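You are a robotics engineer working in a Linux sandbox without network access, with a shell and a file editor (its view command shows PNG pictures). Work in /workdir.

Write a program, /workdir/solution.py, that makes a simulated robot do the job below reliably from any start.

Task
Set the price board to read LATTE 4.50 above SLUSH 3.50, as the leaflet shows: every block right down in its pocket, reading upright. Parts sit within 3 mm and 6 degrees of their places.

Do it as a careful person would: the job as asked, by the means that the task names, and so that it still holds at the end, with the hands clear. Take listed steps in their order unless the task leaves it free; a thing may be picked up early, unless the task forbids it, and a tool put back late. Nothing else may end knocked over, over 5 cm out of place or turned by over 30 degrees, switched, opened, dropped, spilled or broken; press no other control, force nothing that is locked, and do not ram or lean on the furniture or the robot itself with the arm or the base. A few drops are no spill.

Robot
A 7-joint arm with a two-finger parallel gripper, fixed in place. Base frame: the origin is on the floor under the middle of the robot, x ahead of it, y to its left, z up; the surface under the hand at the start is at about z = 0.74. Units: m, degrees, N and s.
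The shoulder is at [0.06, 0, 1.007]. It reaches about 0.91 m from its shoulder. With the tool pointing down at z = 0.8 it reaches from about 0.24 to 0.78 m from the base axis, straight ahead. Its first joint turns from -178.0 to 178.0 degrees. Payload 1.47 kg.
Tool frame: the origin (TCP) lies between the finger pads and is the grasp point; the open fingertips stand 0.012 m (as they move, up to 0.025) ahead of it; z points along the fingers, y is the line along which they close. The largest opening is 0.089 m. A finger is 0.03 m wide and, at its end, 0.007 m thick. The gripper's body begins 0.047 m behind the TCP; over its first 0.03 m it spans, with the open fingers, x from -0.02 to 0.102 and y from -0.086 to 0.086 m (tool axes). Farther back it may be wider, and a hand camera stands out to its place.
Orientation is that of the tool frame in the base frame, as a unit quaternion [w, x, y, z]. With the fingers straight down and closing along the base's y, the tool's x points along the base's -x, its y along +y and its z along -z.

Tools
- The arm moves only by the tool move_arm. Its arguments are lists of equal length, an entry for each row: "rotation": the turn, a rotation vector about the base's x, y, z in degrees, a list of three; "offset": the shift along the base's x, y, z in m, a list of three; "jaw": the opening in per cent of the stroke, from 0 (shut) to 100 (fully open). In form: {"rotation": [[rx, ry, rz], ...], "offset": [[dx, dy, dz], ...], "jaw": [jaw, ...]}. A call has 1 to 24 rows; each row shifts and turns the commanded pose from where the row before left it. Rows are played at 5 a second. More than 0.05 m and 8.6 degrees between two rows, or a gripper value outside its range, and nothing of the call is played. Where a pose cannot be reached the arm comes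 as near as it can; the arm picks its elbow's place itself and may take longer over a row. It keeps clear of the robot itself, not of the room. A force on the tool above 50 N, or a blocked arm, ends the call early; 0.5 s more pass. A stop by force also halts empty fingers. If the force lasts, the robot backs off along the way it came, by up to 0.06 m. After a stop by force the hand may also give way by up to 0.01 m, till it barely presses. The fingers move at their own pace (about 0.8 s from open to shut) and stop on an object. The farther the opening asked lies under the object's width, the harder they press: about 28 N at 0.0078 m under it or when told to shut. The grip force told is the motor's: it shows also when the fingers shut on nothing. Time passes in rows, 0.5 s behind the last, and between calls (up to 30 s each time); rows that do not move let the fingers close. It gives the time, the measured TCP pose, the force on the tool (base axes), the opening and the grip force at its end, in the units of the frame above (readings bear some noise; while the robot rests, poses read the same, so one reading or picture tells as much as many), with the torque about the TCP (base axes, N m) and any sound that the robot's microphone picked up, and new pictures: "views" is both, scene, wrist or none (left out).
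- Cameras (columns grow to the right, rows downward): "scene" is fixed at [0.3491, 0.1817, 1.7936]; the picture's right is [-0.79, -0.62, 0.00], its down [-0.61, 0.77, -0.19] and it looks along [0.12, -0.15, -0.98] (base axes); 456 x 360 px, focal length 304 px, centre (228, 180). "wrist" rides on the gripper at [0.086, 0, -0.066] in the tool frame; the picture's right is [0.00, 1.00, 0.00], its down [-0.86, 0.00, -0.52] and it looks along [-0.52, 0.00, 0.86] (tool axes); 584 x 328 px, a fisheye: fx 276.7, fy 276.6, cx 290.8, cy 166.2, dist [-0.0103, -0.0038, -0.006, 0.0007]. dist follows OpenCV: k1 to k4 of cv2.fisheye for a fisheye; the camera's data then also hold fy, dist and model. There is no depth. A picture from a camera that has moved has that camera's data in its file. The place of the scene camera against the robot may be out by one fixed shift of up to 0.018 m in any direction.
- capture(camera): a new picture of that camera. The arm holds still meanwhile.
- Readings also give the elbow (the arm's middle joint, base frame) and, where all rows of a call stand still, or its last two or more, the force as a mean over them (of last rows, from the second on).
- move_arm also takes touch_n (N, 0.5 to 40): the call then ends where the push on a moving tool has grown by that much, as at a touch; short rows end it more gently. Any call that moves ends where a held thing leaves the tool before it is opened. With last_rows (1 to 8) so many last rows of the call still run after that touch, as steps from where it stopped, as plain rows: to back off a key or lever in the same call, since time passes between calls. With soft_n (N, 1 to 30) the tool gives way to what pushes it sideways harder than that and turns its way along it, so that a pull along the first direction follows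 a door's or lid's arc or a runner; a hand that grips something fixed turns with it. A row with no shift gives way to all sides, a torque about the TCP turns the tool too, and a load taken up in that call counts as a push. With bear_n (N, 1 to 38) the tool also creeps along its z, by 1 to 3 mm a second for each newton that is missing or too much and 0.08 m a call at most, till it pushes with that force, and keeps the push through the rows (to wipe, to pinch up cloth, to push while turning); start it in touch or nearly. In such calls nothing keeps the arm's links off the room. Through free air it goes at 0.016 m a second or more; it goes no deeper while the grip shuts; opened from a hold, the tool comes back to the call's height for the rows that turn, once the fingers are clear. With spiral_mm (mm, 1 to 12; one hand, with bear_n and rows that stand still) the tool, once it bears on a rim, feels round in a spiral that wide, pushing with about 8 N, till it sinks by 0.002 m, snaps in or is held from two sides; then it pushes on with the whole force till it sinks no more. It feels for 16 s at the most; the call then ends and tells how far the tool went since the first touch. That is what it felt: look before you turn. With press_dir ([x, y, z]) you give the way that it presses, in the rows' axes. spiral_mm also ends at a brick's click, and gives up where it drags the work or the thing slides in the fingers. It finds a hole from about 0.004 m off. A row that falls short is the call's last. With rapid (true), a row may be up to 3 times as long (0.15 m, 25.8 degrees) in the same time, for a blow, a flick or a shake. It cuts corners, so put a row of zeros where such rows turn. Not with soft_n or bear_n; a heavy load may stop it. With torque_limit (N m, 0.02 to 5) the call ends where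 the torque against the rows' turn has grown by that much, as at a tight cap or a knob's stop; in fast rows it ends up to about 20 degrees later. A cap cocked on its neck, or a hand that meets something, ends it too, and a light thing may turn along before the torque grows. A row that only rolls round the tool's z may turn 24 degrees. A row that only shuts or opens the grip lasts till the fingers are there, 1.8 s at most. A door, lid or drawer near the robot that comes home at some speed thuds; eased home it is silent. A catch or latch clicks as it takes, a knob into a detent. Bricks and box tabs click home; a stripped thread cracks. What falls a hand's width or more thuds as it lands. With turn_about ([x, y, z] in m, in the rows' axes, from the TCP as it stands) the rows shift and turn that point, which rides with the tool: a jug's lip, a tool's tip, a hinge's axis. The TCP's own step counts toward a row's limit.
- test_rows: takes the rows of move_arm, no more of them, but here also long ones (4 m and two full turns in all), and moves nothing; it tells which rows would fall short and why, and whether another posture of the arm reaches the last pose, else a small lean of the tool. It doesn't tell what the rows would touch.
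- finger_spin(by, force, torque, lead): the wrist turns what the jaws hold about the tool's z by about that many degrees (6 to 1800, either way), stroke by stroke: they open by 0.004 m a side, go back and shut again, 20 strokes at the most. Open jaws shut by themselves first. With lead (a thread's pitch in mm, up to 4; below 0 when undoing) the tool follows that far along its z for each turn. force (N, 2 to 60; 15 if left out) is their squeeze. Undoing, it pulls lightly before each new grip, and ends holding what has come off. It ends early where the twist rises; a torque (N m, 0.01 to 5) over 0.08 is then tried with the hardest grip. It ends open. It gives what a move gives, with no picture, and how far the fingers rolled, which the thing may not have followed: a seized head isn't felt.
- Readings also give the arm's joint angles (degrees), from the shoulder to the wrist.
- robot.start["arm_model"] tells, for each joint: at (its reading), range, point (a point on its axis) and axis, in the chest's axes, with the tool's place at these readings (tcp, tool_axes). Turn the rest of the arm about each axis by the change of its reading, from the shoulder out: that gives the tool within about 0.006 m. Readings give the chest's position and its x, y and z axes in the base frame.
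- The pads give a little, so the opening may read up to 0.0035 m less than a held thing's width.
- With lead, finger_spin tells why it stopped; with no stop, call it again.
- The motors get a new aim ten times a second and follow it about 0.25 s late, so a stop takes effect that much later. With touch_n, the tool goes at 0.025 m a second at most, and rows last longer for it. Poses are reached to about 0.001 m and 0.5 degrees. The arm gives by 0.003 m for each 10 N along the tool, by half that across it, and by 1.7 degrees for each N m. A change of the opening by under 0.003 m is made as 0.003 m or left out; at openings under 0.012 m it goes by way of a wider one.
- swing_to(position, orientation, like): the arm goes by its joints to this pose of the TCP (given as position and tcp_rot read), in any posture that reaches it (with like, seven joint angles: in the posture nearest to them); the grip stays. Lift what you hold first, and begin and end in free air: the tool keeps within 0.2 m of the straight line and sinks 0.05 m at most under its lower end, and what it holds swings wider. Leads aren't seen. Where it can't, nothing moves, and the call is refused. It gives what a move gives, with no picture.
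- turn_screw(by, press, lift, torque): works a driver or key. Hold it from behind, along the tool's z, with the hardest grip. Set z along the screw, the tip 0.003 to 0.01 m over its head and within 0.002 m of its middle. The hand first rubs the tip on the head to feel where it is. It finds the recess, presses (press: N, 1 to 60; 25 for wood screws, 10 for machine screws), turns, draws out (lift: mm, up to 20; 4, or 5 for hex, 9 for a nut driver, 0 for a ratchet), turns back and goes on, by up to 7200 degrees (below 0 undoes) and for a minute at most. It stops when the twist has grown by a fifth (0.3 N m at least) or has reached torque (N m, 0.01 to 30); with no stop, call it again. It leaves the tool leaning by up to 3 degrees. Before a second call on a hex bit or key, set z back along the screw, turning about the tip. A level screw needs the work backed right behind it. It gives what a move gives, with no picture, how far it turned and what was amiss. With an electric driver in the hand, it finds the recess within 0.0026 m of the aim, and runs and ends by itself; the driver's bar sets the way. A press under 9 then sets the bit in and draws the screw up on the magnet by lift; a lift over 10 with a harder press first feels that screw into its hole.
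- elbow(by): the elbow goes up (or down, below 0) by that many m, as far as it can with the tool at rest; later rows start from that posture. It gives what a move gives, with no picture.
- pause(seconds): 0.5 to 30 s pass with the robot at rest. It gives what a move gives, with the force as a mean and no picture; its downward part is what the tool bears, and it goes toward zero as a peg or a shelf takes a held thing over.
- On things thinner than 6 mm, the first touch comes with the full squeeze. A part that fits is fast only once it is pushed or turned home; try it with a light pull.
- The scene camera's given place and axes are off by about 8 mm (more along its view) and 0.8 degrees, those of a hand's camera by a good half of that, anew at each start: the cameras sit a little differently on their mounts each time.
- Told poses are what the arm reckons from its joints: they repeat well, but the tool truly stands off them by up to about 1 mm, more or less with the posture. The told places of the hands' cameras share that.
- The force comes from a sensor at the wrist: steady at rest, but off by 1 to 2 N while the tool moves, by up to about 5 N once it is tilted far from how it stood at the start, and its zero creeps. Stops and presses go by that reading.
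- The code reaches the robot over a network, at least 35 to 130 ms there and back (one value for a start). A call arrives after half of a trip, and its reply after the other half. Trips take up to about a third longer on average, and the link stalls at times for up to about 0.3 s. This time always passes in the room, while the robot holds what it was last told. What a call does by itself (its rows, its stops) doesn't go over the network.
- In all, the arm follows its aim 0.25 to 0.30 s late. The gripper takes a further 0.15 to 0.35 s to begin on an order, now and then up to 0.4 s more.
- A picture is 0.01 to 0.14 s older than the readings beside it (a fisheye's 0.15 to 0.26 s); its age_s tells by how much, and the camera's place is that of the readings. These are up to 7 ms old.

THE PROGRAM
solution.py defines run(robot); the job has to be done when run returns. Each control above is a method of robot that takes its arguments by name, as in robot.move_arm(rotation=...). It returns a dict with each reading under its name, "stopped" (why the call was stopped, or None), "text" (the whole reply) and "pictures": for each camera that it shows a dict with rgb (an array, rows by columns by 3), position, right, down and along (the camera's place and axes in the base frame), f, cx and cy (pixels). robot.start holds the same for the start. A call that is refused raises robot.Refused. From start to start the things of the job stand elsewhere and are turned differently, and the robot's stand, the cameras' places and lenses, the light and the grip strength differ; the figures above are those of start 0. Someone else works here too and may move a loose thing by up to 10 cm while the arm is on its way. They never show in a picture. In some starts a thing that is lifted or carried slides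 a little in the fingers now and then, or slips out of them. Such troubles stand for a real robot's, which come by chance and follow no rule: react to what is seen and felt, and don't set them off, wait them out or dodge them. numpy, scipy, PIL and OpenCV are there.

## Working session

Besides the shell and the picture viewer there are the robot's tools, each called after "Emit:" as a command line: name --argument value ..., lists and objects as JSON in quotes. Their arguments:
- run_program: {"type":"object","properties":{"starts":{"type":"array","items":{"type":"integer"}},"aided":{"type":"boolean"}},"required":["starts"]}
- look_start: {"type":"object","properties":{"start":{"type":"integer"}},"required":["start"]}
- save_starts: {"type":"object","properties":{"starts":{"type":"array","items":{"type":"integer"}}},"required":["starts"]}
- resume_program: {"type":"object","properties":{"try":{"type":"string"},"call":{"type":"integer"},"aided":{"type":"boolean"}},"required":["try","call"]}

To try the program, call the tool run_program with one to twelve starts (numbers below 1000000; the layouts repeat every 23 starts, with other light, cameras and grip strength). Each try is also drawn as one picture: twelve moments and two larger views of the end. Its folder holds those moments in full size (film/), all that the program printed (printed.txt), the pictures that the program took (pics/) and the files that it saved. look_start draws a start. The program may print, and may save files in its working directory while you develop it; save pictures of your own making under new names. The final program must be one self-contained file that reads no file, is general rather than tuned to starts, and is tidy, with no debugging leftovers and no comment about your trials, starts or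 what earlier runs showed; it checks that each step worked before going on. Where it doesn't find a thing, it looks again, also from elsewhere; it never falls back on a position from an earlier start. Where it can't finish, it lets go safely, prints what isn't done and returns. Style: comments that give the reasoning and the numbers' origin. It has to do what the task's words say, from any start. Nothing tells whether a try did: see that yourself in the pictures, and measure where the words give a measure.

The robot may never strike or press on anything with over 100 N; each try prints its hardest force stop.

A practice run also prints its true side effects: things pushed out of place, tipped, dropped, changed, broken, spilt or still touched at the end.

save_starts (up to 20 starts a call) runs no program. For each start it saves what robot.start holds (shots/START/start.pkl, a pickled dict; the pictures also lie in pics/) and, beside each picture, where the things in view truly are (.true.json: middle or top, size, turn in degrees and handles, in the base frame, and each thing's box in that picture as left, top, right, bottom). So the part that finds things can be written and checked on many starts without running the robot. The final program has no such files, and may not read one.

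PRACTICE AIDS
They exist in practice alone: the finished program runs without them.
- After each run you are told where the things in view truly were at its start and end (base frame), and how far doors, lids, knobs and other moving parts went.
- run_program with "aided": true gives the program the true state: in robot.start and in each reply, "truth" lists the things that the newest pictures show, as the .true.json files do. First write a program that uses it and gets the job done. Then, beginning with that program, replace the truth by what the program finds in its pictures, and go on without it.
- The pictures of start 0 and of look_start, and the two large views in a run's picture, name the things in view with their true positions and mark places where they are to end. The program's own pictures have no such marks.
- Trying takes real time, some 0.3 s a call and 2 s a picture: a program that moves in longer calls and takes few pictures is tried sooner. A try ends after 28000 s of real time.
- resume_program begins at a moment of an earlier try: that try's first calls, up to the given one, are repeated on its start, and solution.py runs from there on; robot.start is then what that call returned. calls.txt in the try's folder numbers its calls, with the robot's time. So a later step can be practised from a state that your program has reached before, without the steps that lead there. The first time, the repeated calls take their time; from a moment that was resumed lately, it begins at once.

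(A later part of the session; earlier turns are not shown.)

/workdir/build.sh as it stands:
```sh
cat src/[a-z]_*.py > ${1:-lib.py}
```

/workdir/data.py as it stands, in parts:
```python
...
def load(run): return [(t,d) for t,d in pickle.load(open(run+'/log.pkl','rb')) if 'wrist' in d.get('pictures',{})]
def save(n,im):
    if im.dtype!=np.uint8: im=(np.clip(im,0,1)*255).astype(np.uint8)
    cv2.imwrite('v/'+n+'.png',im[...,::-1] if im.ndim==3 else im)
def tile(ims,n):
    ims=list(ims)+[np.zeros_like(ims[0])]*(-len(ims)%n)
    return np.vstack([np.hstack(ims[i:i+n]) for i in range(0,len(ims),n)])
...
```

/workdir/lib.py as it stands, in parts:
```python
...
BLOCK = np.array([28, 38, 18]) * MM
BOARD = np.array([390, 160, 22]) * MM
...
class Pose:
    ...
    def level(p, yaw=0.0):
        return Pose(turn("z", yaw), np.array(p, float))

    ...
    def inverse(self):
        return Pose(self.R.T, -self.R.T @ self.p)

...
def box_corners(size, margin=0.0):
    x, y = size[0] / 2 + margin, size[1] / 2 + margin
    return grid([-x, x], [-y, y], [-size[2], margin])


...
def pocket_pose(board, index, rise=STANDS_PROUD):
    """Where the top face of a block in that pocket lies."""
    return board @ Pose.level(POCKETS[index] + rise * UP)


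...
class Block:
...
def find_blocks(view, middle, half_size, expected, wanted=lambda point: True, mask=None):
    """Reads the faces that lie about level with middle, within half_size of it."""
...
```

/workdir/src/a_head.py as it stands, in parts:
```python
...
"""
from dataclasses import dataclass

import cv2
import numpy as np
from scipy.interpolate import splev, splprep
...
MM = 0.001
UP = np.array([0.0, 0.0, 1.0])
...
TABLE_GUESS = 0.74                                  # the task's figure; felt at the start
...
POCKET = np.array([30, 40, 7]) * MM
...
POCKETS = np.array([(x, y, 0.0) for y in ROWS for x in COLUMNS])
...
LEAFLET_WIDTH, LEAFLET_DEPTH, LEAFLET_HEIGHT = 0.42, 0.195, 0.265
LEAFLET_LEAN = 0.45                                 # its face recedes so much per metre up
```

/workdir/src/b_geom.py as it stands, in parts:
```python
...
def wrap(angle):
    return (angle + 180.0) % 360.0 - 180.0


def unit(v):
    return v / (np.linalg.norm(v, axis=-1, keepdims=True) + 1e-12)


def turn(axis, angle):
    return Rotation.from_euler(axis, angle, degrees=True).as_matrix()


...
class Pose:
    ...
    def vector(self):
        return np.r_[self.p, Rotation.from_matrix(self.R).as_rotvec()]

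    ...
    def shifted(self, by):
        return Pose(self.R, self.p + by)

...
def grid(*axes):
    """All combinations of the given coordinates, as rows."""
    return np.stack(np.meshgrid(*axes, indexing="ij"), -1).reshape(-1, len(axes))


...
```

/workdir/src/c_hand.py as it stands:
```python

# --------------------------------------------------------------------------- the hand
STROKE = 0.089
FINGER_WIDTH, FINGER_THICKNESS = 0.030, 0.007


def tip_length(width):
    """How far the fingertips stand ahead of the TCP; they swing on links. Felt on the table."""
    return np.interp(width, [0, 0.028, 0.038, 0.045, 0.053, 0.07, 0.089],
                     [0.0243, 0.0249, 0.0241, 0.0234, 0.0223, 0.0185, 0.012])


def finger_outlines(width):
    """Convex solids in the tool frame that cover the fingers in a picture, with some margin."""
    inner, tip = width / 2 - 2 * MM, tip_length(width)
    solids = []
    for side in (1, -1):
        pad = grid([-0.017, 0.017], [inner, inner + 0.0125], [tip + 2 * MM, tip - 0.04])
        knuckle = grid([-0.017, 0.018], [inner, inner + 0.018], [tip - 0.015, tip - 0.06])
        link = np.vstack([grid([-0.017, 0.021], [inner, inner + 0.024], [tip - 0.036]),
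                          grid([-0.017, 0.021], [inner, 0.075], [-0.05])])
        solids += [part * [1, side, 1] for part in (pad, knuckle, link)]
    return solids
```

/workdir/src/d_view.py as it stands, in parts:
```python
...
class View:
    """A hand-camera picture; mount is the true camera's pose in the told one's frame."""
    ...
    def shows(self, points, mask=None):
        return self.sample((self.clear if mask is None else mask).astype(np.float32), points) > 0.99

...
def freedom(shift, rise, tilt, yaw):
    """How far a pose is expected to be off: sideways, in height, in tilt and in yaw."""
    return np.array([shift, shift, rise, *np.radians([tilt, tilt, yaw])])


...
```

```bash
cd /workdir && cat solution.py data.py dev.py t1.py feas.py; head -c 1500 src/a_iglyphs.py
```

```text
import numpy as np, pickle
from scipy.spatial.transform import Rotation as Rot
LOG=[]
def R_of(psi,tilt=0.):
    return (Rot.from_euler('z',psi,degrees=True)*Rot.from_euler('y',-tilt,degrees=True)*Rot.from_euler('x',180,degrees=True))
def q(R):
    x,y,z,w=R.as_quat(); return [w,x,y,z]
class A:
    def __init__(s,robot):
        s.r=robot; s.take(robot.start); s.jaw=100; s.sync()
    def sync(s): s.cp=s.p.copy(); s.cR=s.R
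    def take(s,d,tag=''):
        s.d=d; s.p=np.array(d['position']); w,x,y,z=d['tcp_rot']; s.R=Rot.from_quat([x,y,z,w])
        LOG.append((tag,{k:v for k,v in d.items()}))
        (tag,d['t'],d['position'],d['joint angles'],d['force'],d['torque'],d['width'],d['gripper_force'],(d['stopped'] or '')[:30])
    def go(s,p,R=None,jaw=None,tag='',still=1,**k):
        R=R or s.cR
        if jaw is not None: s.jaw=jaw
        dp=np.array(p)-s.cp; rv=(R*s.cR.inv()).as_rotvec(degrees=True)
        n=int(max(1,np.ceil(np.linalg.norm(dp)/.04),np.ceil(np.linalg.norm(rv)/8)))
        d=s.r.move_arm(rotation=[list(rv/n)]*n+[[0,0,0]]*still,offset=[list(dp/n)]*n+[[0,0,0]]*still,jaw=[s.jaw]*(n+still),**k)
        s.take(d,tag); ('   err',np.round((s.p-p)*1e3,1),np.round((s.R*R.inv()).as_rotvec(degrees=True),2))
        s.cp=np.array(p,float); s.cR=R
        if d['stopped']: s.cp[2]=s.p[2]
        return d
def run(robot):
    a=A(robot)
    try:
        d=robot.swing_to(position=[.45,.05,1.0],orientation=q(R_of(0,0)),like=[0,0,0,100,0,80,0]); a.take(d,'swing'); a.cp=np.array([.45,.05,1.]); a.cR=R_of(0,0)
        T={}
        for az in (-28,5,38):
            r=np.radians(az)
            d=a.go([.06+.55*np.cos(r),.55*np.sin(r),.97],R_of(az,30),tag='survey',views='wrist',jaw=100)
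            T.update({tuple(x['centre']):x for x in d['truth']})
        b=[x for x in T.values() if 'board' in x['name']][0]; c=np.array(b['centre'][:2])
        for psi,t,off,z in ((0,30,(-.02,0),.88),(80,0,(0,0),.88),(0,0,(-.04,0),.86),(-80,0,(0,0),.88),(-80,25,(0,0),.85)):
            a.go([*(c+off),z],R_of(psi,t),tag='cal',views='wrist')
        a.go([*c,.86],R_of(0,0),tag='mid',jaw=60)
        B=sorted([x for x in T.values() if 'block' in x['name']],key=lambda x:np.arctan2(x['centre'][1],x['centre'][0]-.3))
        for x in B:
            p=np.array(x['centre'][:2]); r=np.hypot(p[0]-.06,p[1]); az=np.degrees(np.arctan2(p[1],p[0]-.06))
            if r<.70 and p[0]<.68:
                psi=az+(x['yaw']-az+90)%180-90
                a.go([*p,.825],R_of(psi,0),tag='block',views='wrist')
            else:
                u=np.array([np.cos(np.radians(az)),np.sin(np.radians(az))])
                a.go([*(p-.065*u),.835],R_of(az,30),tag='far',views='wrist')
    finally:
        pickle.dump(LOG,open('log.pkl','wb'))
import pickle,glob,numpy as np,cv2
from lib import *
I=Pose.level([0,0,0])
def tool_of(d):
    w,x,y,z=d['tcp_rot']; return Pose(Rotation.from_quat([x,y,z,w]).as_matrix(),np.array(d['position']))
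def mk(d,mount=I): return View(d['pictures']['wrist'],tool_of(d),d['width'],mount)
def load(run): return [(t,d) for t,d in pickle.load(open(run+'/log.pkl','rb')) if 'wrist' in d.get('pictures',{})]
def save(n,im):
    if im.dtype!=np.uint8: im=(np.clip(im,0,1)*255).astype(np.uint8)
    cv2.imwrite('v/'+n+'.png',im[...,::-1] if im.ndim==3 else im)
def tile(ims,n):
    ims=list(ims)+[np.zeros_like(ims[0])]*(-len(ims)%n)
    return np.vstack([np.hstack(ims[i:i+n]) for i in range(0,len(ims),n)])
def draw(v,fits=(),k=2,gamma=.7):
    im=cv2.resize((v.rgb**gamma*255).astype(np.uint8),None,fx=k,fy=k,interpolation=cv2.INTER_CUBIC)
    cs,_=cv2.findContours(v.clear.astype(np.uint8),cv2.RETR_LIST,cv2.CHAIN_APPROX_NONE)
    cv2.drawContours(im,[c*k for c in cs],-1,(0,255,255),1)
    for f in fits:
        for p,m in zip(v.project(f.pose(f.edges.points)),f.matched):
            cv2.circle(im,tuple(np.round(((p+.5)*k-.5)*16).astype(int)),16,(0,255,0) if m else (255,0,255),-1,cv2.LINE_AA,4)
    return im
import numpy as np, cv2, pickle, json
from scipy.spatial.transform import Rotation as Rot
def proj(cam,P):
    P=np.asarray(P,float)-cam['position']
    x,y,z=P@cam['right'],P@cam['down'],P@cam['along']
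    if 'dist' in cam:
        r=np.hypot(x,y)+1e-12; th=np.arctan2(r,z); k=cam['dist']; t2=th*th
        s=th*(1+t2*(k[0]+t2*(k[1]+t2*(k[2]+t2*k[3]))))/r
        return np.stack([cam['f']*x*s+cam['cx'],cam['fy']*y*s+cam['cy']],-1)
    return np.stack([cam['f']*x/z+cam['cx'],cam['f']*y/z+cam['cy']],-1)
def rect(cam,c,yaw,z,w,h,res):
    u=(np.arange(int(w/res))-(int(w/res)-1)/2)*res; v=-(np.arange(int(h/res))-(int(h/res)-1)/2)*res
    U,V=np.meshgrid(u,v); a=np.radians(yaw)
    P=np.stack([c[0]+U*np.cos(a)-V*np.sin(a),c[1]+U*np.sin(a)+V*np.cos(a),np.full_like(U,z)],-1)
    m=proj(cam,P).astype(np.float32)
    return cv2.remap(cam['rgb'],m[...,0],m[...,1],cv2.INTER_CUBIC)
def save(n,im): cv2.imwrite('v/'+n+'.png',im[...,::-1] if im.ndim==3 else im)
from data import *
import time
ims=[];M={}
for run in sorted(glob.glob('runs/007_*')):
    L=load(run); t0=time.time()
    sv=[mk(d) for t,d in L if t=='survey']
    b=search_board(sv,.74); lf=search_leaflet(sv,.74)
    tr={x['name']:x for t,d in L for x in d['truth'] if 'block' not in x['name']}
    tb=tr['price board']; tl=tr.get('leaflet')
    print(run,np.round(b.p-tb['centre'],4),round(wrap(b.yaw-tb['yaw']),1),'leaf',lf and (np.round(lf([0,.0965,0]),3),round(lf.yaw,1)),tl and (tl['centre'],tl['yaw']),round(time.time()-t0,1))
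    cv=[mk(d) for t,d in L if t=='cal']
    fs=[fit_board(v,b,freedom(.006,.005,.6,1),(10,7,4,3,2,2)) for v in cv]
    print('  ',[(round(f.share,2),len(f.matched),bool(board_seen(f))) for f in fs])
    m,B,mis=calibrate(cv,[f.pose for f in fs],.762)
    print('  ',np.round(m.p*1e3,1),np.round(np.degrees(m.vector()[3:]),2),np.round((B.p-tb['centre'])[:2]*1e3,1),round(wrap(B.yaw-tb['yaw']),2),np.round(mis,1))
    M[run]=(m,B)
    d=[d for t,d in L if t=='cal'][len(ims)%5]; v=mk(d,m)
    ims.append(draw(v,[fit_board(v,B,freedom(.002,.001,.2,.5),(4,2,2))],k=1))
pickle.dump(M,open('mounts.pkl','wb'))
save('a',tile(ims,3))
import json,numpy as np
from scipy.spatial.transform import Rotation as Rot
def R_of(psi,tilt=0.):
    return (Rot.from_euler('z',psi,degrees=True)*Rot.from_euler('y',-tilt,degrees=True)*Rot.from_euler('x',180,degrees=True)).as_matrix()
S=np.array([.06,0,1.007])
def spare(p,R):
    w=p-.247*R[:,2]-S; a=w@R[:,2]; l=np.sqrt(w@w-a*a)
    return .649-np.hypot(a,l-.076)
for i in range(23):
    T={tuple(x['centre']):x for c in('scene','wrist') for x in json.load(open(f'shots/{i}/pics/000_{c}.true.json'))['things']}
    out=[]
    for c,x in T.items():
        if 'block' not in x['name']: continue
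        c=np.array(c); r=np.hypot(c[0]-.06,c[1])
        if r<.71: continue
        best=[]
        for k in range(4):
            psi=x['yaw']+90*k
            for t in range(0,61,5):
                R=R_of(psi,t); low=.024*R[:,2]-.015*R[:,0]*min(1,t/20); p=np.r_[c[:2],.743]-low
                best.append((t,spare(p,R),k))
        ok=[b for b in best if b[1]>.01]
        out.append('%.2f:%s'%(r,min(ok)[0] if ok else 'NO(%.3f@%d)'%max((b[1],b[0]) for b in best)))
    print(i,len(T),sorted(out))
# The glyphs' outlines (then their holes) in 0.1 mm on the block's face, traced from
# averaged close-ups. The S is wider in its lower bowl, which tells which way up it is.
GLYPHS = {
    "L": "-81,-116 92,-116 92,-78 -34,-78 -34,116 -81,116",
    "A": "-106,-102 -59,-102 -42,-50 33,-50 50,-100 91,-100 18,99 -30,99 / 24,-18 -33,-18 -5,69",
    "T": "-102,80 -26,80 -26,-116 22,-116 22,79 98,79 98,117 -102,117",
    "E": "-84,-106 88,-106 88,-72 -39,-72 -39,-15 73,-15 73,19 -38,19 -38,73 83,73 83,107 -84,107",
    "S": "-45,104 -68,88 -79,67 -81,43 -72,16 -43,-4 34,-24 48,-37 51,-51 46,-63 31,-74 -6,-77 -32,-70 "
         "-51,-47 -59,-46 -90,-51 -83,-73 -65,-94 -29,-109 25,-111 59,-101 81,-86 93,-65 95,-35 86,-10 "
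         "59,10 -22,30 -36,42 -38,59 -25,76 10,79 32,72 49,51 79,55 88,60 83,78 65,97 40,108 -6,111",
    "U": "45,97 45,-37 29,-59 3,-69 -28,-63 -46,-39 -45,97 -55,102 -82,101 -85,89 -85,-35 -77,-62 "
         "-61,-83 -30,-97 15,-99 50,-89 75,-68 86,-36 87,92 83,103 53,103",
    "H": "-85,-98 -45,-98 -45,-13 42,-14 42,-98 83,-98 83,99 43,99 43,21 -44,21 -44,100 -85,100",
    "4": "-105,-37 -105,-77 9,-77 9,-129 59,-129 59,-77 93,-77 93,-38 59,-38 59,128 2,128 / 9,-37 "
         "-63,-37 9,73",
    "5": "-74,119 -83,-6 -74,-12 -39,-12 -9,4 18,2 37,-16 42,-45 34,-72 12,-87 -16,-86 -31,-75 -41,-59 "
         "-51,-56 -86,-59 -89,-69 -83,-87 -65,-110 -32,-125 10,-129 46,-120 71,-103 87,-78 95,-47 "
         "90,-8 75,21 46,41 8,46 -32,34 -29,81 -27,89 -19,93 73,92 80,
```

```bash
cd /workdir && python -c "
from data import *
for r in ('runs/005_start0','runs/006_start0'):
    L=pickle.load(open(r+'/log.pkl','rb'))
    print(r,[(i,t,'P' if 'wrist' in d.get('pictures',{}) else '') for i,(t,d) in enumerate(L)])
L=pickle.load(open('runs/005_start0/log.pkl','rb'))
print(L[5][1].keys()); print(L[5][1]['text'])
ims=[d['pictures']['wrist']['rgb'] for t,d in load('runs/005_start0')]
print(len(ims))
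save('a',tile(ims[-9:],3))
"; ls runs/005_start0 runs/005_start0/film
```

```text
runs/005_start0 [(0, '', 'P'), (1, 'swing', ''), (2, 'pre', ''), (3, 'top', ''), (4, 'pause', ''), (5, 'pre', ''), (6, 'pre', ''), (7, 'floor', ''), (8, 'pause', ''), (9, 'pre', 'P'), (10, 'S', ''), (11, 'S', 'P'), (12, 'grip', 'P'), (13, 'lift', 'P'), (14, 'hover', 'P'), (15, 'hover', 'P'), (16, 'hover', 'P'), (17, 'small', ''), (18, 'small', ''), (19, 'small', ''), (20, 'small', ''), (21, 'hover', ''), (22, 'pause', ''), (23, 'insert', 'P'), (24, 'pause', ''), (25, 'open', 'P'), (26, 'up', 'P'), (27, 'mid', ''), (28, 'far', 'P'), (29, 'mid', ''), (30, 'far', 'P')]
runs/006_start0 [(0, '', 'P'), (1, 'swing', ''), (2, 'S', ''), (3, 'S', ''), (4, 'grip', ''), (5, 'lift', ''), (6, 'hover', ''), (7, 'hover', 'P'), (8, 'step0.7960', 'P'), (9, 'step0.7945', 'P'), (10, 'step0.7930', 'P'), (11, 'step0.7915', 'P'), (12, 'step0.7900', 'P'), (13, 'step0.7885', 'P'), (14, 'step0.7870', 'P'), (15, 'step0.7855', 'P'), (16, 'step0.7840', 'P'), (17, 'step0.7825', 'P'), (18, 'step0.7810', 'P'), (19, 'step0.7795', 'P'), (20, 'ease', ''), (21, 'open', 'P'), (22, 'up', 'P'), (23, 'shut', 'P'), (24, 'touch', ''), (25, 'step0.8007', 'P'), (26, 'step0.7987', 'P'), (27, 'step0.7967', 'P'), (28, 'step0.7947', 'P'), (29, 'step0.7927', 'P'), (30, 'step0.7907', 'P'), (31, 'step0.7887', 'P'), (32, 'step0.7867', 'P'), (33, 'up', 'P')]
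dict_keys(['stopped', 'text', 't', 'position', 'tcp_rot', 'force', 'torque', 'width', 'gripper_force', 'joint angles', 'elbow', "joints allow a turn about the tool's z of", 'chest position', 'chest axes', 'truth', 'pictures'])
t: 10.0
position: [0.6045, 0.0893, 0.7993]
tcp_rot: [-0.002, 1.0, 0.0, 0.0]
force: [0.1, 0.1, 0.0]
torque: [-0.01, 0.01, 0.0]
width: 0.0
gripper_force: 17.2
joint angles: [6.2, 28.0, 3.3, 108.6, -2.0, 43.5, 10.6]
elbow: [0.2419, 0.023, 1.2411]
joints allow a turn about the tool's z of: [200.0, -220.0]
chest position: [-0.0001, -0.0001, 1.0073]
chest axes: [[1.0, 0.0, 0.0], [0.0, 1.0, 0.0], [0.0, 0.0, 1.0]]
13
runs/005_start0:
calls.txt
film
film.png
log.pkl
pics
printed.txt
solution.py

runs/005_start0/film:
00_0s.png
01_6s.png
02_13s.png
03_13s.png
04_19s.png
05_25s.png
06_31s.png
07_37s.png
08_43s.png
09_43s.png
10_47s.png
11_49s.png
```

View /workdir/start0/pics/000_scene.png

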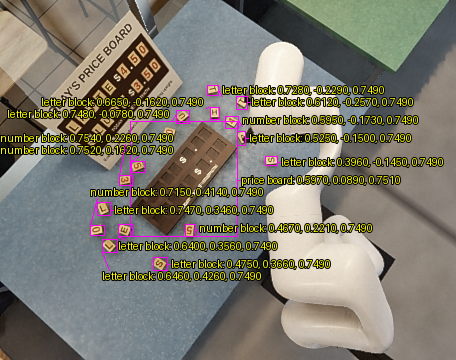

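View /workdir/v/a.png

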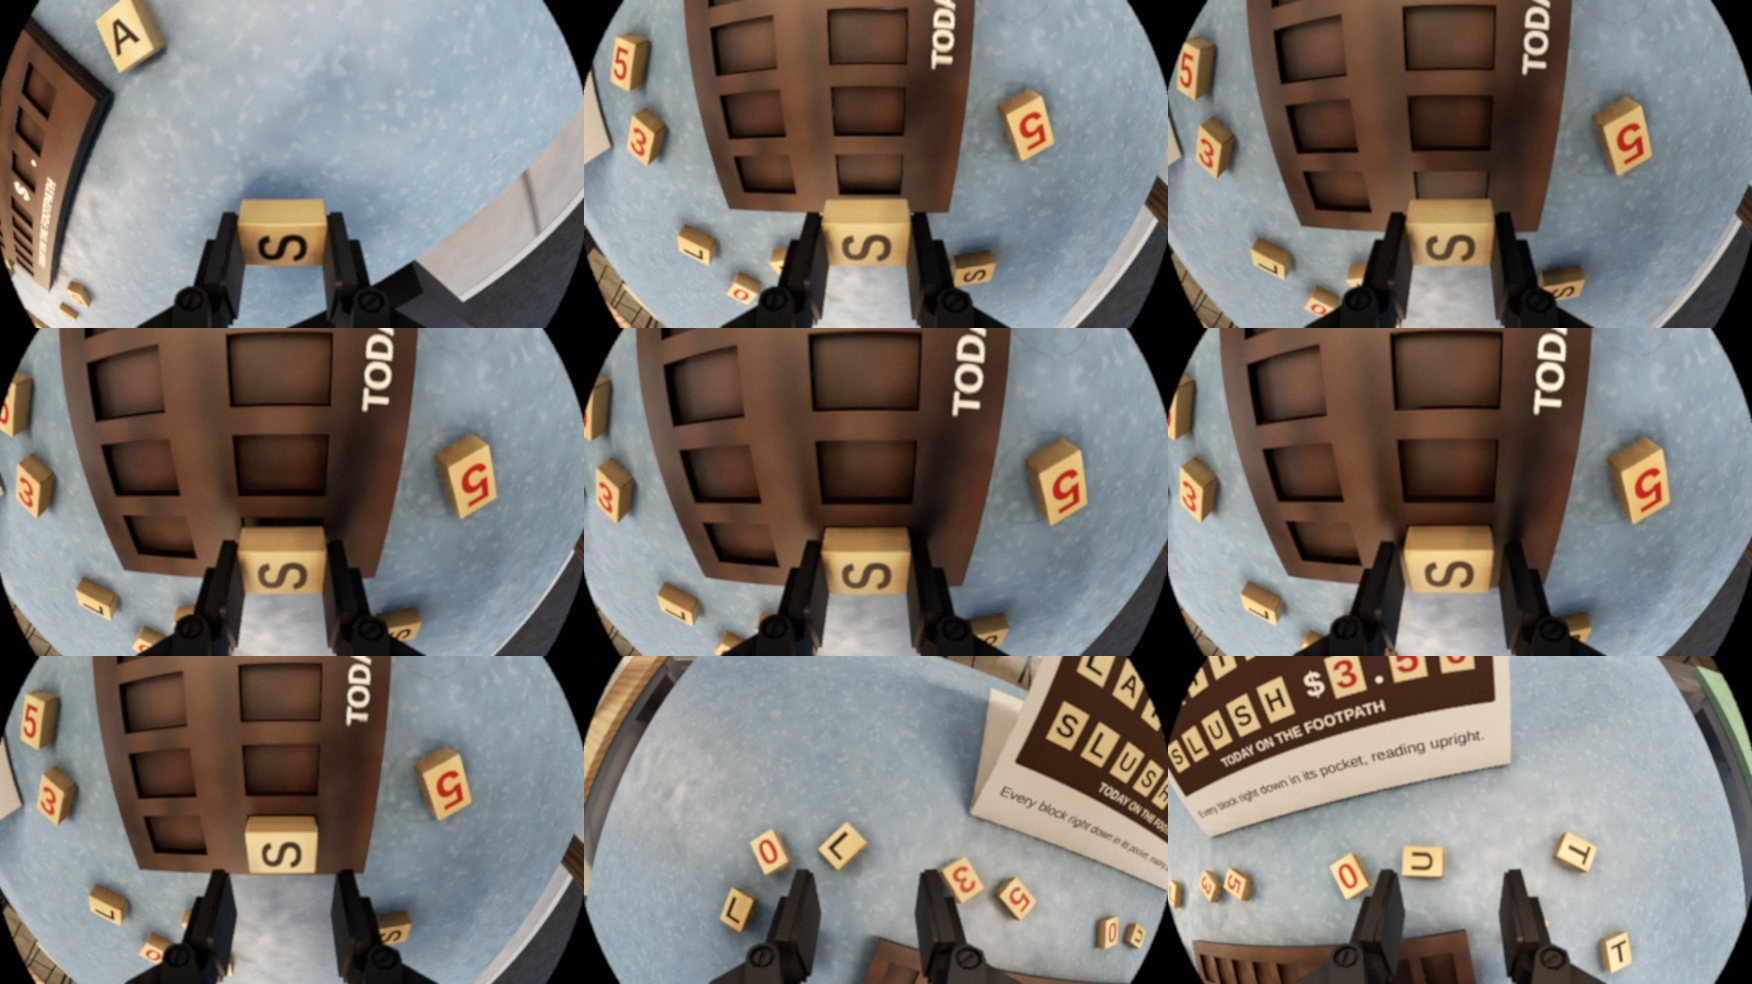

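```bash
cd /workdir && python -c "
import pickle,json,numpy as np
from lib import *
for i in range(23):
    d=pickle.load(open(f'shots/{i}/start.pkl','rb'))
    T={tuple(x['centre']):x for c in('scene','wrist') for x in json.load(open(f'shots/{i}/pics/000_{c}.true.json'))['things']}
    b=[x for x in T.values() if 'board' in x['name']][0]; B=Pose.level(b['centre'],b['yaw'])
    g=[]
    for x in T.values():
        if 'block' in x['name']:
            P=B.inverse()(Pose.level(x['centre'],x['yaw'])(box_corners(BLOCK)))
            g.append(np.linalg.norm(np.maximum(abs(P[:,:2])-BOARD[:2]/2,0),axis=1).min())
    print(i,d['chest position'],d['position'],b['centre'],b['yaw'],round(min(g),3))
print(d['arm_model'])
L=pickle.load(open('runs/006_start0/log.pkl','rb'))
print(L[24][1]['text'])
"
```

```text
0 [-0.0001, -0.0001, 1.0073] [0.4489, -0.1129, 1.0719] [0.597, 0.089, 0.751] -90.0 0.024
1 [-0.0, 0.0001, 1.0071] [0.3682, 0.2937, 0.9894] [0.59, 0.184, 0.751] -90.0 0.022
2 [-0.0, 0.0001, 1.0068] [0.3707, 0.1263, 1.0228] [0.559, 0.002, 0.751] -95.0 0.027
3 [-0.0, 0.0002, 1.007] [0.369, 0.1307, 1.0823] [0.585, 0.105, 0.751] -95.0 0.024
4 [0.0002, 0.0, 1.0071] [0.3822, 0.1451, 1.0908] [0.511, 0.004, 0.751] -97.0 0.022
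5 [-0.0001, -0.0001, 1.007] [0.4569, -0.276, 1.0143] [0.598, 0.129, 0.751] -87.0 0.021
6 [-0.0001, 0.0, 1.0069] [0.3896, 0.3648, 1.0616] [0.556, 0.203, 0.751] 89.0 0.02
7 [0.0, 0.0, 1.007] [0.3667, 0.0339, 1.0865] [0.521, 0.047, 0.751] -80.0 0.02
8 [-0.0001, 0.0001, 1.0069] [0.4599, 0.0575, 1.012] [0.575, 0.041, 0.751] -90.0 0.019
9 [0.0001, -0.0001, 1.0071] [0.265, 0.2793, 0.9864] [0.515, 0.09, 0.751] -94.0 0.022
10 [-0.0001, -0.0002, 1.0069] [0.4232, -0.3259, 1.0727] [0.515, 0.048, 0.751] -98.0 0.026
11 [-0.0001, 0.0, 1.0071] [0.4456, 0.1284, 0.9838] [0.574, 0.06, 0.751] -90.0 0.023
12 [0.0001, 0.0001, 1.0069] [0.4197, -0.1953, 1.0307] [0.528, 0.095, 0.751] -84.0 0.02
13 [-0.0001, -0.0, 1.007] [0.3934, 0.2426, 1.0773] [0.518, 0.201, 0.751] -90.0 0.03
14 [0.0, -0.0001, 1.007] [0.3689, -0.1486, 1.0826] [0.513, 0.107, 0.751] -91.0 0.019
15 [-0.0001, -0.0, 1.0071] [0.1883, 0.3034, 1.0237] [0.53, 0.203, 0.751] -87.0 0.018
16 [0.0, 0.0001, 1.0071] [0.3669, 0.3879, 1.0885] [0.613, 0.099, 0.751] -86.0 0.03
17 [0.0001, 0.0, 1.0072] [0.4528, 0.0957, 1.0694] [0.519, 0.038, 0.751] -86.0 0.026
18 [-0.0001, 0.0, 1.0072] [0.4534, 0.0937, 1.0834] [0.512, 0.205, 0.751] -88.0 0.024
19 [0.0, -0.0001, 1.007] [0.4128, 0.3386, 1.0273] [0.552, 0.139, 0.751] -94.0 0.023
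20 [0.0001, -0.0001, 1.0071] [0.4161, 0.2021, 1.0257] [0.518, 0.203, 0.751] -93.0 0.021
21 [0.0001, -0.0, 1.0069] [0.4535, 0.2553, 1.0369] [0.547, 0.036, 0.751] -81.0 0.023
22 [0.0002, 0.0001, 1.0071] [0.4942, -0.2012, 0.9849] [0.55, -0.001, 0.751] -85.0 0.02
{'at': [-19.34, 1.07, -5.56, 112.72, 0.11, 66.26, 155.04], 'range': [[-175.0, 175.0], [-116.0, 118.0], [-175.0, 175.0], [-3.0, 181.0], [-175.0, 175.0], [-95.0, 178.0], [-175.0, 175.0]], 'point': [[0.06, 0.0, 0.0], [0.06, 0.0, 0.0], [0.0652, -0.0018, 0.2929], [0.1128, -0.0239, 0.292], [0.4254, -0.1691, 0.2247], [0.4254, -0.1691, 0.2247], [0.4942, -0.2011, 0.1277]], 'axis': [[0.0, 0.0, 1.0], [0.3312, 0.9436, 0.0], [0.0177, -0.0062, 0.9998], [0.421, 0.9071, -0.0018], [0.8297, -0.3859, -0.4034], [0.4217, 0.9067, 0.0], [-0.0008, 0.0003, -1.0]], 'slides': [False, False, False, False, False, False, False], 'tcp': [0.4941, -0.2011, -0.0221], 'tool_axes': [[-1.0, -0.0003, 0.0008], [-0.0003, 1.0, 0.0003], [-0.0008, 0.0003, -1.0]]}
t: 38.0
position: [0.5719, 0.253, 0.8027]
tcp_rot: [0.001, -0.707, 0.707, 0.001]
force: [-0.1, 0.0, 0.1]
torque: [0.0, -0.02, 0.0]
width: 0.0179
gripper_force: 0.0
joint angles: [19.8, 30.9, 7.3, 103.4, -5.0, 46.0, 119.6]
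elbow: [0.241, 0.0719, 1.232]
joints allow a turn about the tool's z of: [90.0, -330.0]
chest position: [-0.0001, -0.0001, 1.0073]
chest axes: [[1.0, 0.0, 0.0], [0.0, 1.0, 0.0], [0.0, 0.0, 1.0]]
stopped in row 1: the force on the tool changed by as much as was asked; the commanded pose now lies on the row's line, as far along as the tool got
```

```bash
cd /workdir && sed -i '/splev/d' src/a_head.py && sed -i 's/^LEAFLET_LEAN = 0.45 /LEAFLET_LEAN = 0.50 /' src/a_head.py && python - <<'E'
import re
p='src/b_geom.py'; s=open(p).read()
s+='''
def box_distance(points, size):
    """From points in a box's own frame to the box; below 0 inside it."""
    beyond = abs(points + [0, 0, size[2] / 2]) - np.asarray(size) / 2
    return np.linalg.norm(np.maximum(beyond, 0), axis=-1) + np.minimum(beyond.max(-1), 0)


def box_surface(xs, ys, zs, step):
    """Points at most step apart on the faces of the box between those bounds."""
    points = grid(*(np.linspace(*ends, int(np.ceil(np.ptp(ends) / step)) + 1) for ends in (xs, ys, zs)))
    return points[((points == points.min(0)) | (points == points.max(0))).any(1)]

'''
open(p,'w').write(s)
p='src/c_hand.py'; s=open(p).read()
s+='''
@lru_cache
def hand_points(width):
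    """Points on the fingers (as pictures show them), camera, body and wrist (as the task tells)."""
    inner, tip, across = width / 2, tip_length(width), (-FINGER_WIDTH / 2, FINGER_WIDTH / 2)
    finger = np.vstack([box_surface(across, (inner, inner + FINGER_THICKNESS), (tip - 0.016, tip), 0.004),
                        box_surface(across, (inner, inner + 0.012), (tip - 0.04, tip - 0.016), 0.006),
                        box_surface((-0.02, 0.02), (inner, inner + 0.024), (tip - 0.05, tip - 0.038), 0.01),
                        box_surface((-0.02, 0.02), (inner, inner + 0.042), (-0.077, tip - 0.05), 0.015)])
    camera = box_surface((0.06, 0.102), (-0.03, 0.03), (-0.11, -0.047), 0.015)
    body = box_surface((-0.04, 0.04), (-0.06, 0.06), (-0.14, -0.077), 0.015)
    wrist = box_surface((-0.05, 0.05), (-0.05, 0.05), (-0.3, -0.14), 0.035)
    return np.vstack([finger, finger * [1, -1, 1], camera, body, wrist])

'''
open(p,'w').write(s)
p='src/a_head.py'; s=open(p).read()
s=s.replace("from dataclasses import dataclass\n","from dataclasses import dataclass\nfrom functools import lru_cache\nfrom itertools import product\n")
open(p,'w').write(s)
E
cat > src/g_arm.py <<'E'

# ---------------------------------------------------------------------------- the arm
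SHOULDER = np.array([0.06, 0.0, 1.007])
ROW_SHIFT, ROW_TURN, ROWS_PER_CALL = 0.04, 7.5, 24       # a little under move_arm's limits
MOST_TWIST = 150                                         # the last joint ends at 175


class Trouble(Exception):
    """A step didn't work; the job goes on from what a new look shows."""


def hand_pose(p, heading, lean=0.0, roll=0.0):
    """Fingers down and the camera's side towards heading; lean tips the fingers that way."""
    return Pose(turn("ZYX", [heading, -lean, 180 + roll]), np.array(p, float))


def bearing(p):
    return np.degrees(np.arctan2(p[1] - SHOULDER[1], p[0] - SHOULDER[0]))


def radius(p):
    return np.linalg.norm((p - SHOULDER)[:2])


def polar(distance, angle, height):
    return np.r_[SHOULDER[:2], height] + turn("z", angle)[:, 0] * distance


def twist(tool):
    """The heading against the arm's own direction: about what the last joint has to turn."""
    return wrap(tool.yaw - bearing(tool.p))


def angles(tool):
    """Heading, lean and roll. The heading is unwrapped as the last joint has it."""
    _, pitch, roll = Rotation.from_matrix(tool.R).as_euler("ZYX", degrees=True)
    return np.array([bearing(tool.p) + twist(tool), -pitch, wrap(roll - 180)])


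def reach_to_spare(tool):
    """By the arm's model: 0.649 from shoulder to wrist, which is 0.247 back and 0.076 aside."""
    wrist = tool([0, 0, -0.247]) - SHOULDER
    along = wrist @ tool.R[:, 2]
    return 0.649 - np.hypot(along, np.linalg.norm(np.cross(wrist, tool.R[:, 2])) - 0.076)


def can_reach(tool):
    return reach_to_spare(tool) > 6 * MM and radius(tool.p) > 0.22 and abs(twist(tool)) < MOST_TWIST


def path(stops, step=ROW_SHIFT):
    """Poses a row apart on straight lines through the stops, without the first."""
    poses = []
    for start, end in zip(stops, stops[1:]):
        first, last = np.r_[start.p, angles(start)], np.r_[end.p, angles(end)]
        change = np.linalg.norm((last - first).reshape(2, 3), axis=1)
        count = int(max(change[0] / step, change[1] / ROW_TURN)) + 1
        poses += [hand_pose(at[:3], *at[3:]) for at in np.linspace(first, last, count + 1)[1:]]
    return poses


class Arm:
    """The robot's calls in terms of poses. Each move starts from the measured pose."""

    def __init__(self, robot):
        self.robot = robot
        self.mount = Pose.level([0, 0, 0])
        self.opening = STROKE
        self.note(robot.start)

    def note(self, reply):
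        w, x, y, z = reply["tcp_rot"]
        self.tool = Pose(Rotation.from_quat([x, y, z, w]).as_matrix(), np.array(reply["position"]))
        self.width, self.force, self.stopped = reply["width"], np.array(reply["force"]), reply["stopped"]

    def play(self, poses, still=0, **options):
        """Plays a row for each pose, then still ones; ends at the first call that is stopped."""
        rows = [(Rotation.from_matrix(b.R @ a.R.T).as_rotvec(degrees=True).tolist(), (b.p - a.p).tolist())
                for a, b in zip([self.tool] + poses, poses)] + [([0, 0, 0], [0, 0, 0])] * still
        for k in range(0, len(rows), ROWS_PER_CALL):
            rotation, offset = zip(*rows[k:k + ROWS_PER_CALL])
            jaw = [100 * self.opening / STROKE] * len(offset)
            self.note(self.robot.move_arm(rotation=list(rotation), offset=list(offset), jaw=jaw, **options))
            if self.stopped:
                return

    def go(self, *stops, **options):
        """Through free air; the still row lets the hand settle for the next picture or reading."""
        self.play(path([self.tool, *stops]), still=1, **options)
        miss = (stops[-1].inverse() @ self.tool).vector()
        if self.stopped or np.linalg.norm(miss[:3]) > 5 * MM or np.linalg.norm(miss[3:]) > np.radians(3):
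            raise Trouble(f"the hand didn't get there ({self.stopped or 'out of reach'})")

    def feel(self, target, force=4.0):
        """Slowly towards target; tells whether it touched. The sensor is 2 N off in motion."""
        self.play(path([self.tool, target]), touch_n=force)
        return bool(self.stopped)

    def grip(self, opening):
        self.opening = opening
        self.play([], still=1)

    def swing(self, target, posture):
        x, y, z, w = Rotation.from_matrix(target.R).as_quat()
        self.note(self.robot.swing_to(position=target.p.tolist(), orientation=[w, x, y, z], like=posture))

    def look(self):
        return View(self.robot.capture(camera="wrist")["pictures"]["wrist"], self.tool, self.width, self.mount)

E
cat > src/h_scene.py <<'E'

# ------------------------------------------------------------------ what stands where
class Scene:
    def __init__(self):
        self.table = TABLE_GUESS
        self.board = self.leaflet = None
        self.loose = []                                  # blocks that aren't in their pockets
        self.filled = set()                              # pockets whose blocks are home

    def clearance(self, points, but=None):
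        """The least distance from points to all that is known, but for one loose block."""
        least = points[:, 2].min() - self.table
        if self.leaflet:
            x, y, z = self.leaflet.inverse()(points).T
            beyond = np.max([abs(x) - LEAFLET_WIDTH / 2, (LEAFLET_LEAN * z - y) / np.hypot(1, LEAFLET_LEAN),
                             y - LEAFLET_DEPTH, z - LEAFLET_HEIGHT], 0)
            least = min(least, beyond.min() - 8 * MM)    # its place is known less well than the rest
        low = points[points[:, 2] < self.table + 0.08]
        boxes = [(self.board, BOARD)] + [(pocket_pose(self.board, index), BLOCK) for index in self.filled]
        for pose, size in boxes + [(block.pose, BLOCK) for block in self.loose if block is not but]:
            near = low[(abs(low[:, :2] - pose.p[:2]) < size.max() / 2 + 0.04).all(1)]
            if len(near):
                least = min(least, box_distance(pose.inverse()(near), size).min())
        return least

    def room(self, poses, points, but=None):
        """The least clearance of points that ride with the tool through poses."""
        return self.clearance(np.vstack([pose(points) for pose in poses]), but)

    def pocket_at(self, point):
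        """The pocket that point is over, if any."""
        within = (abs(self.board.inverse()(point) - POCKETS)[:, :2] < POCKET[:2] / 2).all(1)
        return int(within.argmax()) if within.any() else None

    def over_board(self, point):
        return (abs(self.board.inverse()(point))[:2] < BOARD[:2] / 2).all()

    def update_blocks(self, view, middle, half_size):
        """Takes in the loose blocks that a view shows, and forgets those it shows to be gone."""
        middle = np.r_[middle[:2], self.table + BLOCK[2]]
        found = find_blocks(view, middle, half_size, freedom(3 * MM, 1 * MM, 0.2, 4),
                            lambda point: not self.over_board(point))
        for old in self.loose[:]:
            corners = old.pose(box_corners([*BLOCK[:2], 0], 3 * MM))
            same = [new for new in found if np.linalg.norm(new.pose.p - old.pose.p) < 0.015]
            in_plain_sight = (view.shows(corners).all() and abs(old.pose.p - middle).max() < half_size - 0.03
                              and unit(view.camera.p - old.pose.p)[2] > 0.7
                              and np.linalg.norm(view.camera.p - old.pose.p) < 1.1 * old.distance)
            if same and same[0].distance > 1.2 * old.distance and same[0].char == old.char:
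                found = [new for new in found if new is not same[0]]
            elif same or in_plain_sight:
                self.loose = [block for block in self.loose if block is not old]
        self.loose += found

E
cat > src/i_plan.py <<'E'

# --------------------------------------------------------------------------- planning
SQUEEZE = 0.016                 # asked under the block's width: twice what the full 28 N needs
OVERLAP = 9.5 * MM              # of pad and block; the fingertips end 1.5 mm over the board
HOVER = 0.045                   # over a grasp: clear of seated blocks, and all in the picture
LEAST_ROOM, GOOD_ROOM = 1.5 * MM, 5 * MM
BLOCK_POINTS = box_surface(*[(-size / 2, size / 2) for size in BLOCK[:2]], (-BLOCK[2], 0), 0.01)


@dataclass(frozen=True)
class Grasp:
    """How the fingers take a block."""
    quarter: int                # quarter turns from the block's x to the hand's heading
    lean: float                 # gives reach, and lifts the camera clear of the leaflet
    shift: float                # along the pads, away from a neighbour
    skew: float                 # off the block's axes; the closing fingers turn it straight
    gap: float                  # between each open pad and the block

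    @property
    def size(self):
        return BLOCK[0] if self.quarter % 2 else BLOCK[1]

    @property
    def opening(self):
        skew, other = np.radians(abs(self.skew)), BLOCK[:2].sum() - self.size
        return round(self.size * np.cos(skew) + other * np.sin(skew) + 2 * self.gap, 3)

    @property
    def sets(self):
        """Only upright fingers on the block's head and foot have room between its neighbours."""
        return self.quarter % 2 == 0 and self.lean == 0 and self.skew == 0

    @property
    def cost(self):
        return ((0 if self.sets else 10) + self.lean / 10 + abs(self.shift) / (3 * MM) + abs(self.skew) / 2
                + (self.gap < 6 * MM))

    def tool(self, block):
        """The tool's pose on a block at that pose. A leaning pad goes deeper, with its corner."""
        hand = hand_pose([0, 0, 0], 0, self.lean)
        tip_middle = [self.shift + min(self.lean, 30) / 30 * 7 * MM, 0,
                      FINGER_WIDTH / 2 * np.sin(np.radians(self.lean)) - OVERLAP - min(self.lean, 20) / 20 * 5 * MM]
        hand = hand.shifted(tip_middle - hand([0, 0, tip_length(self.size)]))
        return block @ Pose.level([0, 0, 0], 90 * self.quarter + self.skew) @ hand

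    def hover(self, block):
        """Drawn back as far as it leans, so that the block shows in front of the fingers."""
        tool = self.tool(block)
        return tool.shifted(HOVER * (UP - tool.R[:, 2] * [1, 1, 0]))


GRASPS = sorted((Grasp(*choice) for choice in product(
    range(4), (0, 10, 20, 30, 40, 50), np.array([0, 4, -4, 8, -8]) * MM, (0, 12, -12, 24, -24), (7 * MM, 3.5 * MM))),
    key=lambda grasp: grasp.cost)


def grasp_room(scene, block, grasp):
    """The open hand's clearance on its way to the block; below 0 if it can't get there."""
    tool, hover = grasp.tool(block.pose), grasp.hover(block.pose)
    if not (can_reach(tool) and can_reach(hover)):
        return -np.inf
    # The table and the board are well known, and the fingertips are meant to come close to them.
    poses = path([hover, tool.shifted(2 * MM * UP)], 0.008)
    return scene.room(poses, hand_points(grasp.opening), but=block)


def best_grasp(scene, block, grasps=GRASPS, limit=np.inf):
    """The grasp that costs least, with want of room counted in, and that cost; None if over limit."""
    best = None
    for grasp in grasps:
        if grasp.cost >= limit:
            break
        room = grasp_room(scene, block, grasp)
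        cost = grasp.cost + max(0, GOOD_ROOM - room) / MM
        if room > LEAST_ROOM and cost < limit:
            best, limit = grasp, cost
    return best, limit


def route(scene, start, end, points):
    """Stops on a free way to end: straight, else higher or nearer the robot than the leaflet."""
    def drawn_in(tool, rise):
        return Pose(tool.R, polar(min(radius(tool.p), 0.52), bearing(tool.p), tool.p[2] + rise))

    up = 0.03 * UP
    routes = [[end], [start.shifted(up), end.shifted(up), end],
              [drawn_in(start, 0.01), end], [drawn_in(end, 0.01), end],
              [start.shifted(up), drawn_in(start, 0.05), drawn_in(end, 0.05), end.shifted(up), end]]
    wanted = min(8 * MM, scene.room([start, end], points) - 1 * MM)
    for stops in routes:
        poses = path([start, *stops], 0.015)
        if min(map(reach_to_spare, poses)) > 0 and scene.room(poses, points) > wanted:
            return stops
    raise Trouble("there is no free way")


def spare_place(scene, block, grasp):
    """A free pose on the table where this grasp can leave the block for one that sets it."""
    places = []
    for distance, angle, swing in product(np.arange(0.36, 0.69, 0.04), range(-45, 60, 4), (-45, 0, 45)):
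        # Both ends of this grasp and of the next have to suit the last joint.
        place = Pose.level(polar(distance, angle, scene.table + BLOCK[2]), angle + swing - 90 * grasp.quarter)
        places.append((np.linalg.norm(place.p - block.pose.p) + abs(swing) / 1000, place))
    for _, place in sorted(places, key=lambda entry: entry[0]):
        there = Block(block.char, place, block.likeness, block.lead, block.distance)
        if (scene.clearance(place(BLOCK_POINTS + 0.005 * UP) * [1, 1, 0] + place.p[2] * UP, but=block) > 0.015
                and grasp_room(scene, there, grasp) > GOOD_ROOM and best_grasp(scene, there, limit=0.1)[0]):
            return place
    raise Trouble("there is no free place to change the grip")

E
sh build.sh && cat > t6.py <<'E'
from data import *
import json,time
def scene_of(i):
    T={tuple(x['centre']):x for c in('scene','wrist') for x in json.load(open(f'shots/{i}/pics/000_{c}.true.json'))['things']}
    s=Scene()
    for x in T.values():
        if 'board' in x['name']: s.board=Pose.level(np.add(x['centre'],[0,0,.011]),x['yaw'])
        elif 'block' in x['name']: s.loose.append(Block('L',Pose.level(np.add(x['centre'],[0,0,.009]),x['yaw']),1,5,.2))
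        elif 'leaflet' in x['name']: s.leaflet=Pose.level([*x['centre'][:2],.74],x['yaw'])@Pose.level([0,-.0965,0])
    return s
if __name__=='__main__':
  for i in range(23):
    s=scene_of(i); out=[]; t0=time.time(); n=0
    while s.loose:
        best=(None,None); lim=np.inf
        for b in s.loose:
            g,c=best_grasp(s,b,limit=lim)
            if g: best=(b,g); lim=c
        b,g=best
        if not b: out.append('STUCK%d'%len(s.loose)); break
        s.loose=[o for o in s.loose if o is not b]
        if g.sets: out.append('.' if lim==0 else '%.0f'%lim)
        else:
            try: pl=spare_place(s,b,g); d='%.2f'%np.linalg.norm(pl.p-b.pose.p)
            except Trouble: d='NONE'
            out.append('[q%d l%d s%d k%d %s]'%(g.quarter,g.lean,g.shift*1e3,g.skew,d))
        s.filled.add(n); n+=1
    print(i,'L' if s.leaflet else '-',''.join(out),'%.0fs'%(time.time()-t0))
E
python t6.py
```

```text
0 - ..........0[q1 l10 s0 k0 0.05][q2 l10 s0 k0 0.06][q2 l20 s0 k0 0.10][q3 l20 s0 k0 0.10] 0s
1 - ........0.[q1 l10 s0 k0 0.05][q1 l10 s0 k0 0.14][q1 l20 s0 k0 0.15][q2 l40 s0 k0 0.15][q2 l50 s0 k0 0.17] 0s
2 - ..............[q1 l10 s0 k0 0.05] 0s
3 - ............[q2 l10 s0 k0 0.12][q2 l10 s0 k0 0.05][q3 l40 s0 k0 0.17] 0s
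4 - .............[q1 l10 s0 k0 0.07][q1 l10 s0 k0 0.05] 0s
5 - ............[q1 l10 s0 k0 0.10][q2 l10 s0 k0 0.06][q2 l30 s0 k0 0.13] 0s
6 - ..........[q1 l10 s0 k0 0.08][q1 l10 s0 k0 0.09][q1 l20 s0 k0 0.14][q2 l20 s0 k0 0.11][q3 l50 s0 k-12 0.20] 0s
7 - .............[q1 l10 s0 k0 0.05][q2 l20 s0 k0 0.09] 0s
8 - ............1.[q1 l10 s0 k0 0.05] 0s
9 - .............[q1 l10 s0 k0 0.05][q2 l20 s0 k0 0.10] 0s
10 - ............... 0s
11 - .............1[q2 l20 s0 k0 0.09] 0s
12 - .............[q1 l10 s0 k0 0.04][q3 l10 s0 k0 0.06] 0s
13 - ............[q2 l10 s0 k0 0.08][q1 l10 s0 k0 0.08][q2 l50 s0 k0 0.20] 0s
14 - ..............[q3 l20 s0 k0 0.11] 0s
15 - ............[q1 l10 s0 k0 0.11][q2 l10 s0 k0 0.07][q3 l40 s0 k0 0.18] 0s
16 - .........3[q2 l10 s0 k0 0.07][q1 l10 s0 k0 0.05][q0 l10 s0 k0 0.12][q1 l20 s0 k0 0.13][q2 l40 s0 k0 0.12] 0s
17 - ..............[q3 l20 s0 k0 0.11] 0s
18 - ...........1[q1 l10 s0 k0 0.09][q1 l20 s0 k0 0.10][q3 l40 s0 k0 0.17] 0s
19 - ...........0[q3 l10 s0 k0 0.06][q2 l20 s0 k0 0.10][q2 l20 s0 k0 0.09] 0s
20 - ............[q2 l10 s0 k0 0.08][q2 l40 s0 k0 0.15][q3 l50 s0 k0 0.15] 0s
21 - ............[q1 l10 s0 k0 0.06][q1 l20 s0 k0 0.08][q3 l20 s0 k0 0.08] 0s
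22 - ............... 0s
```

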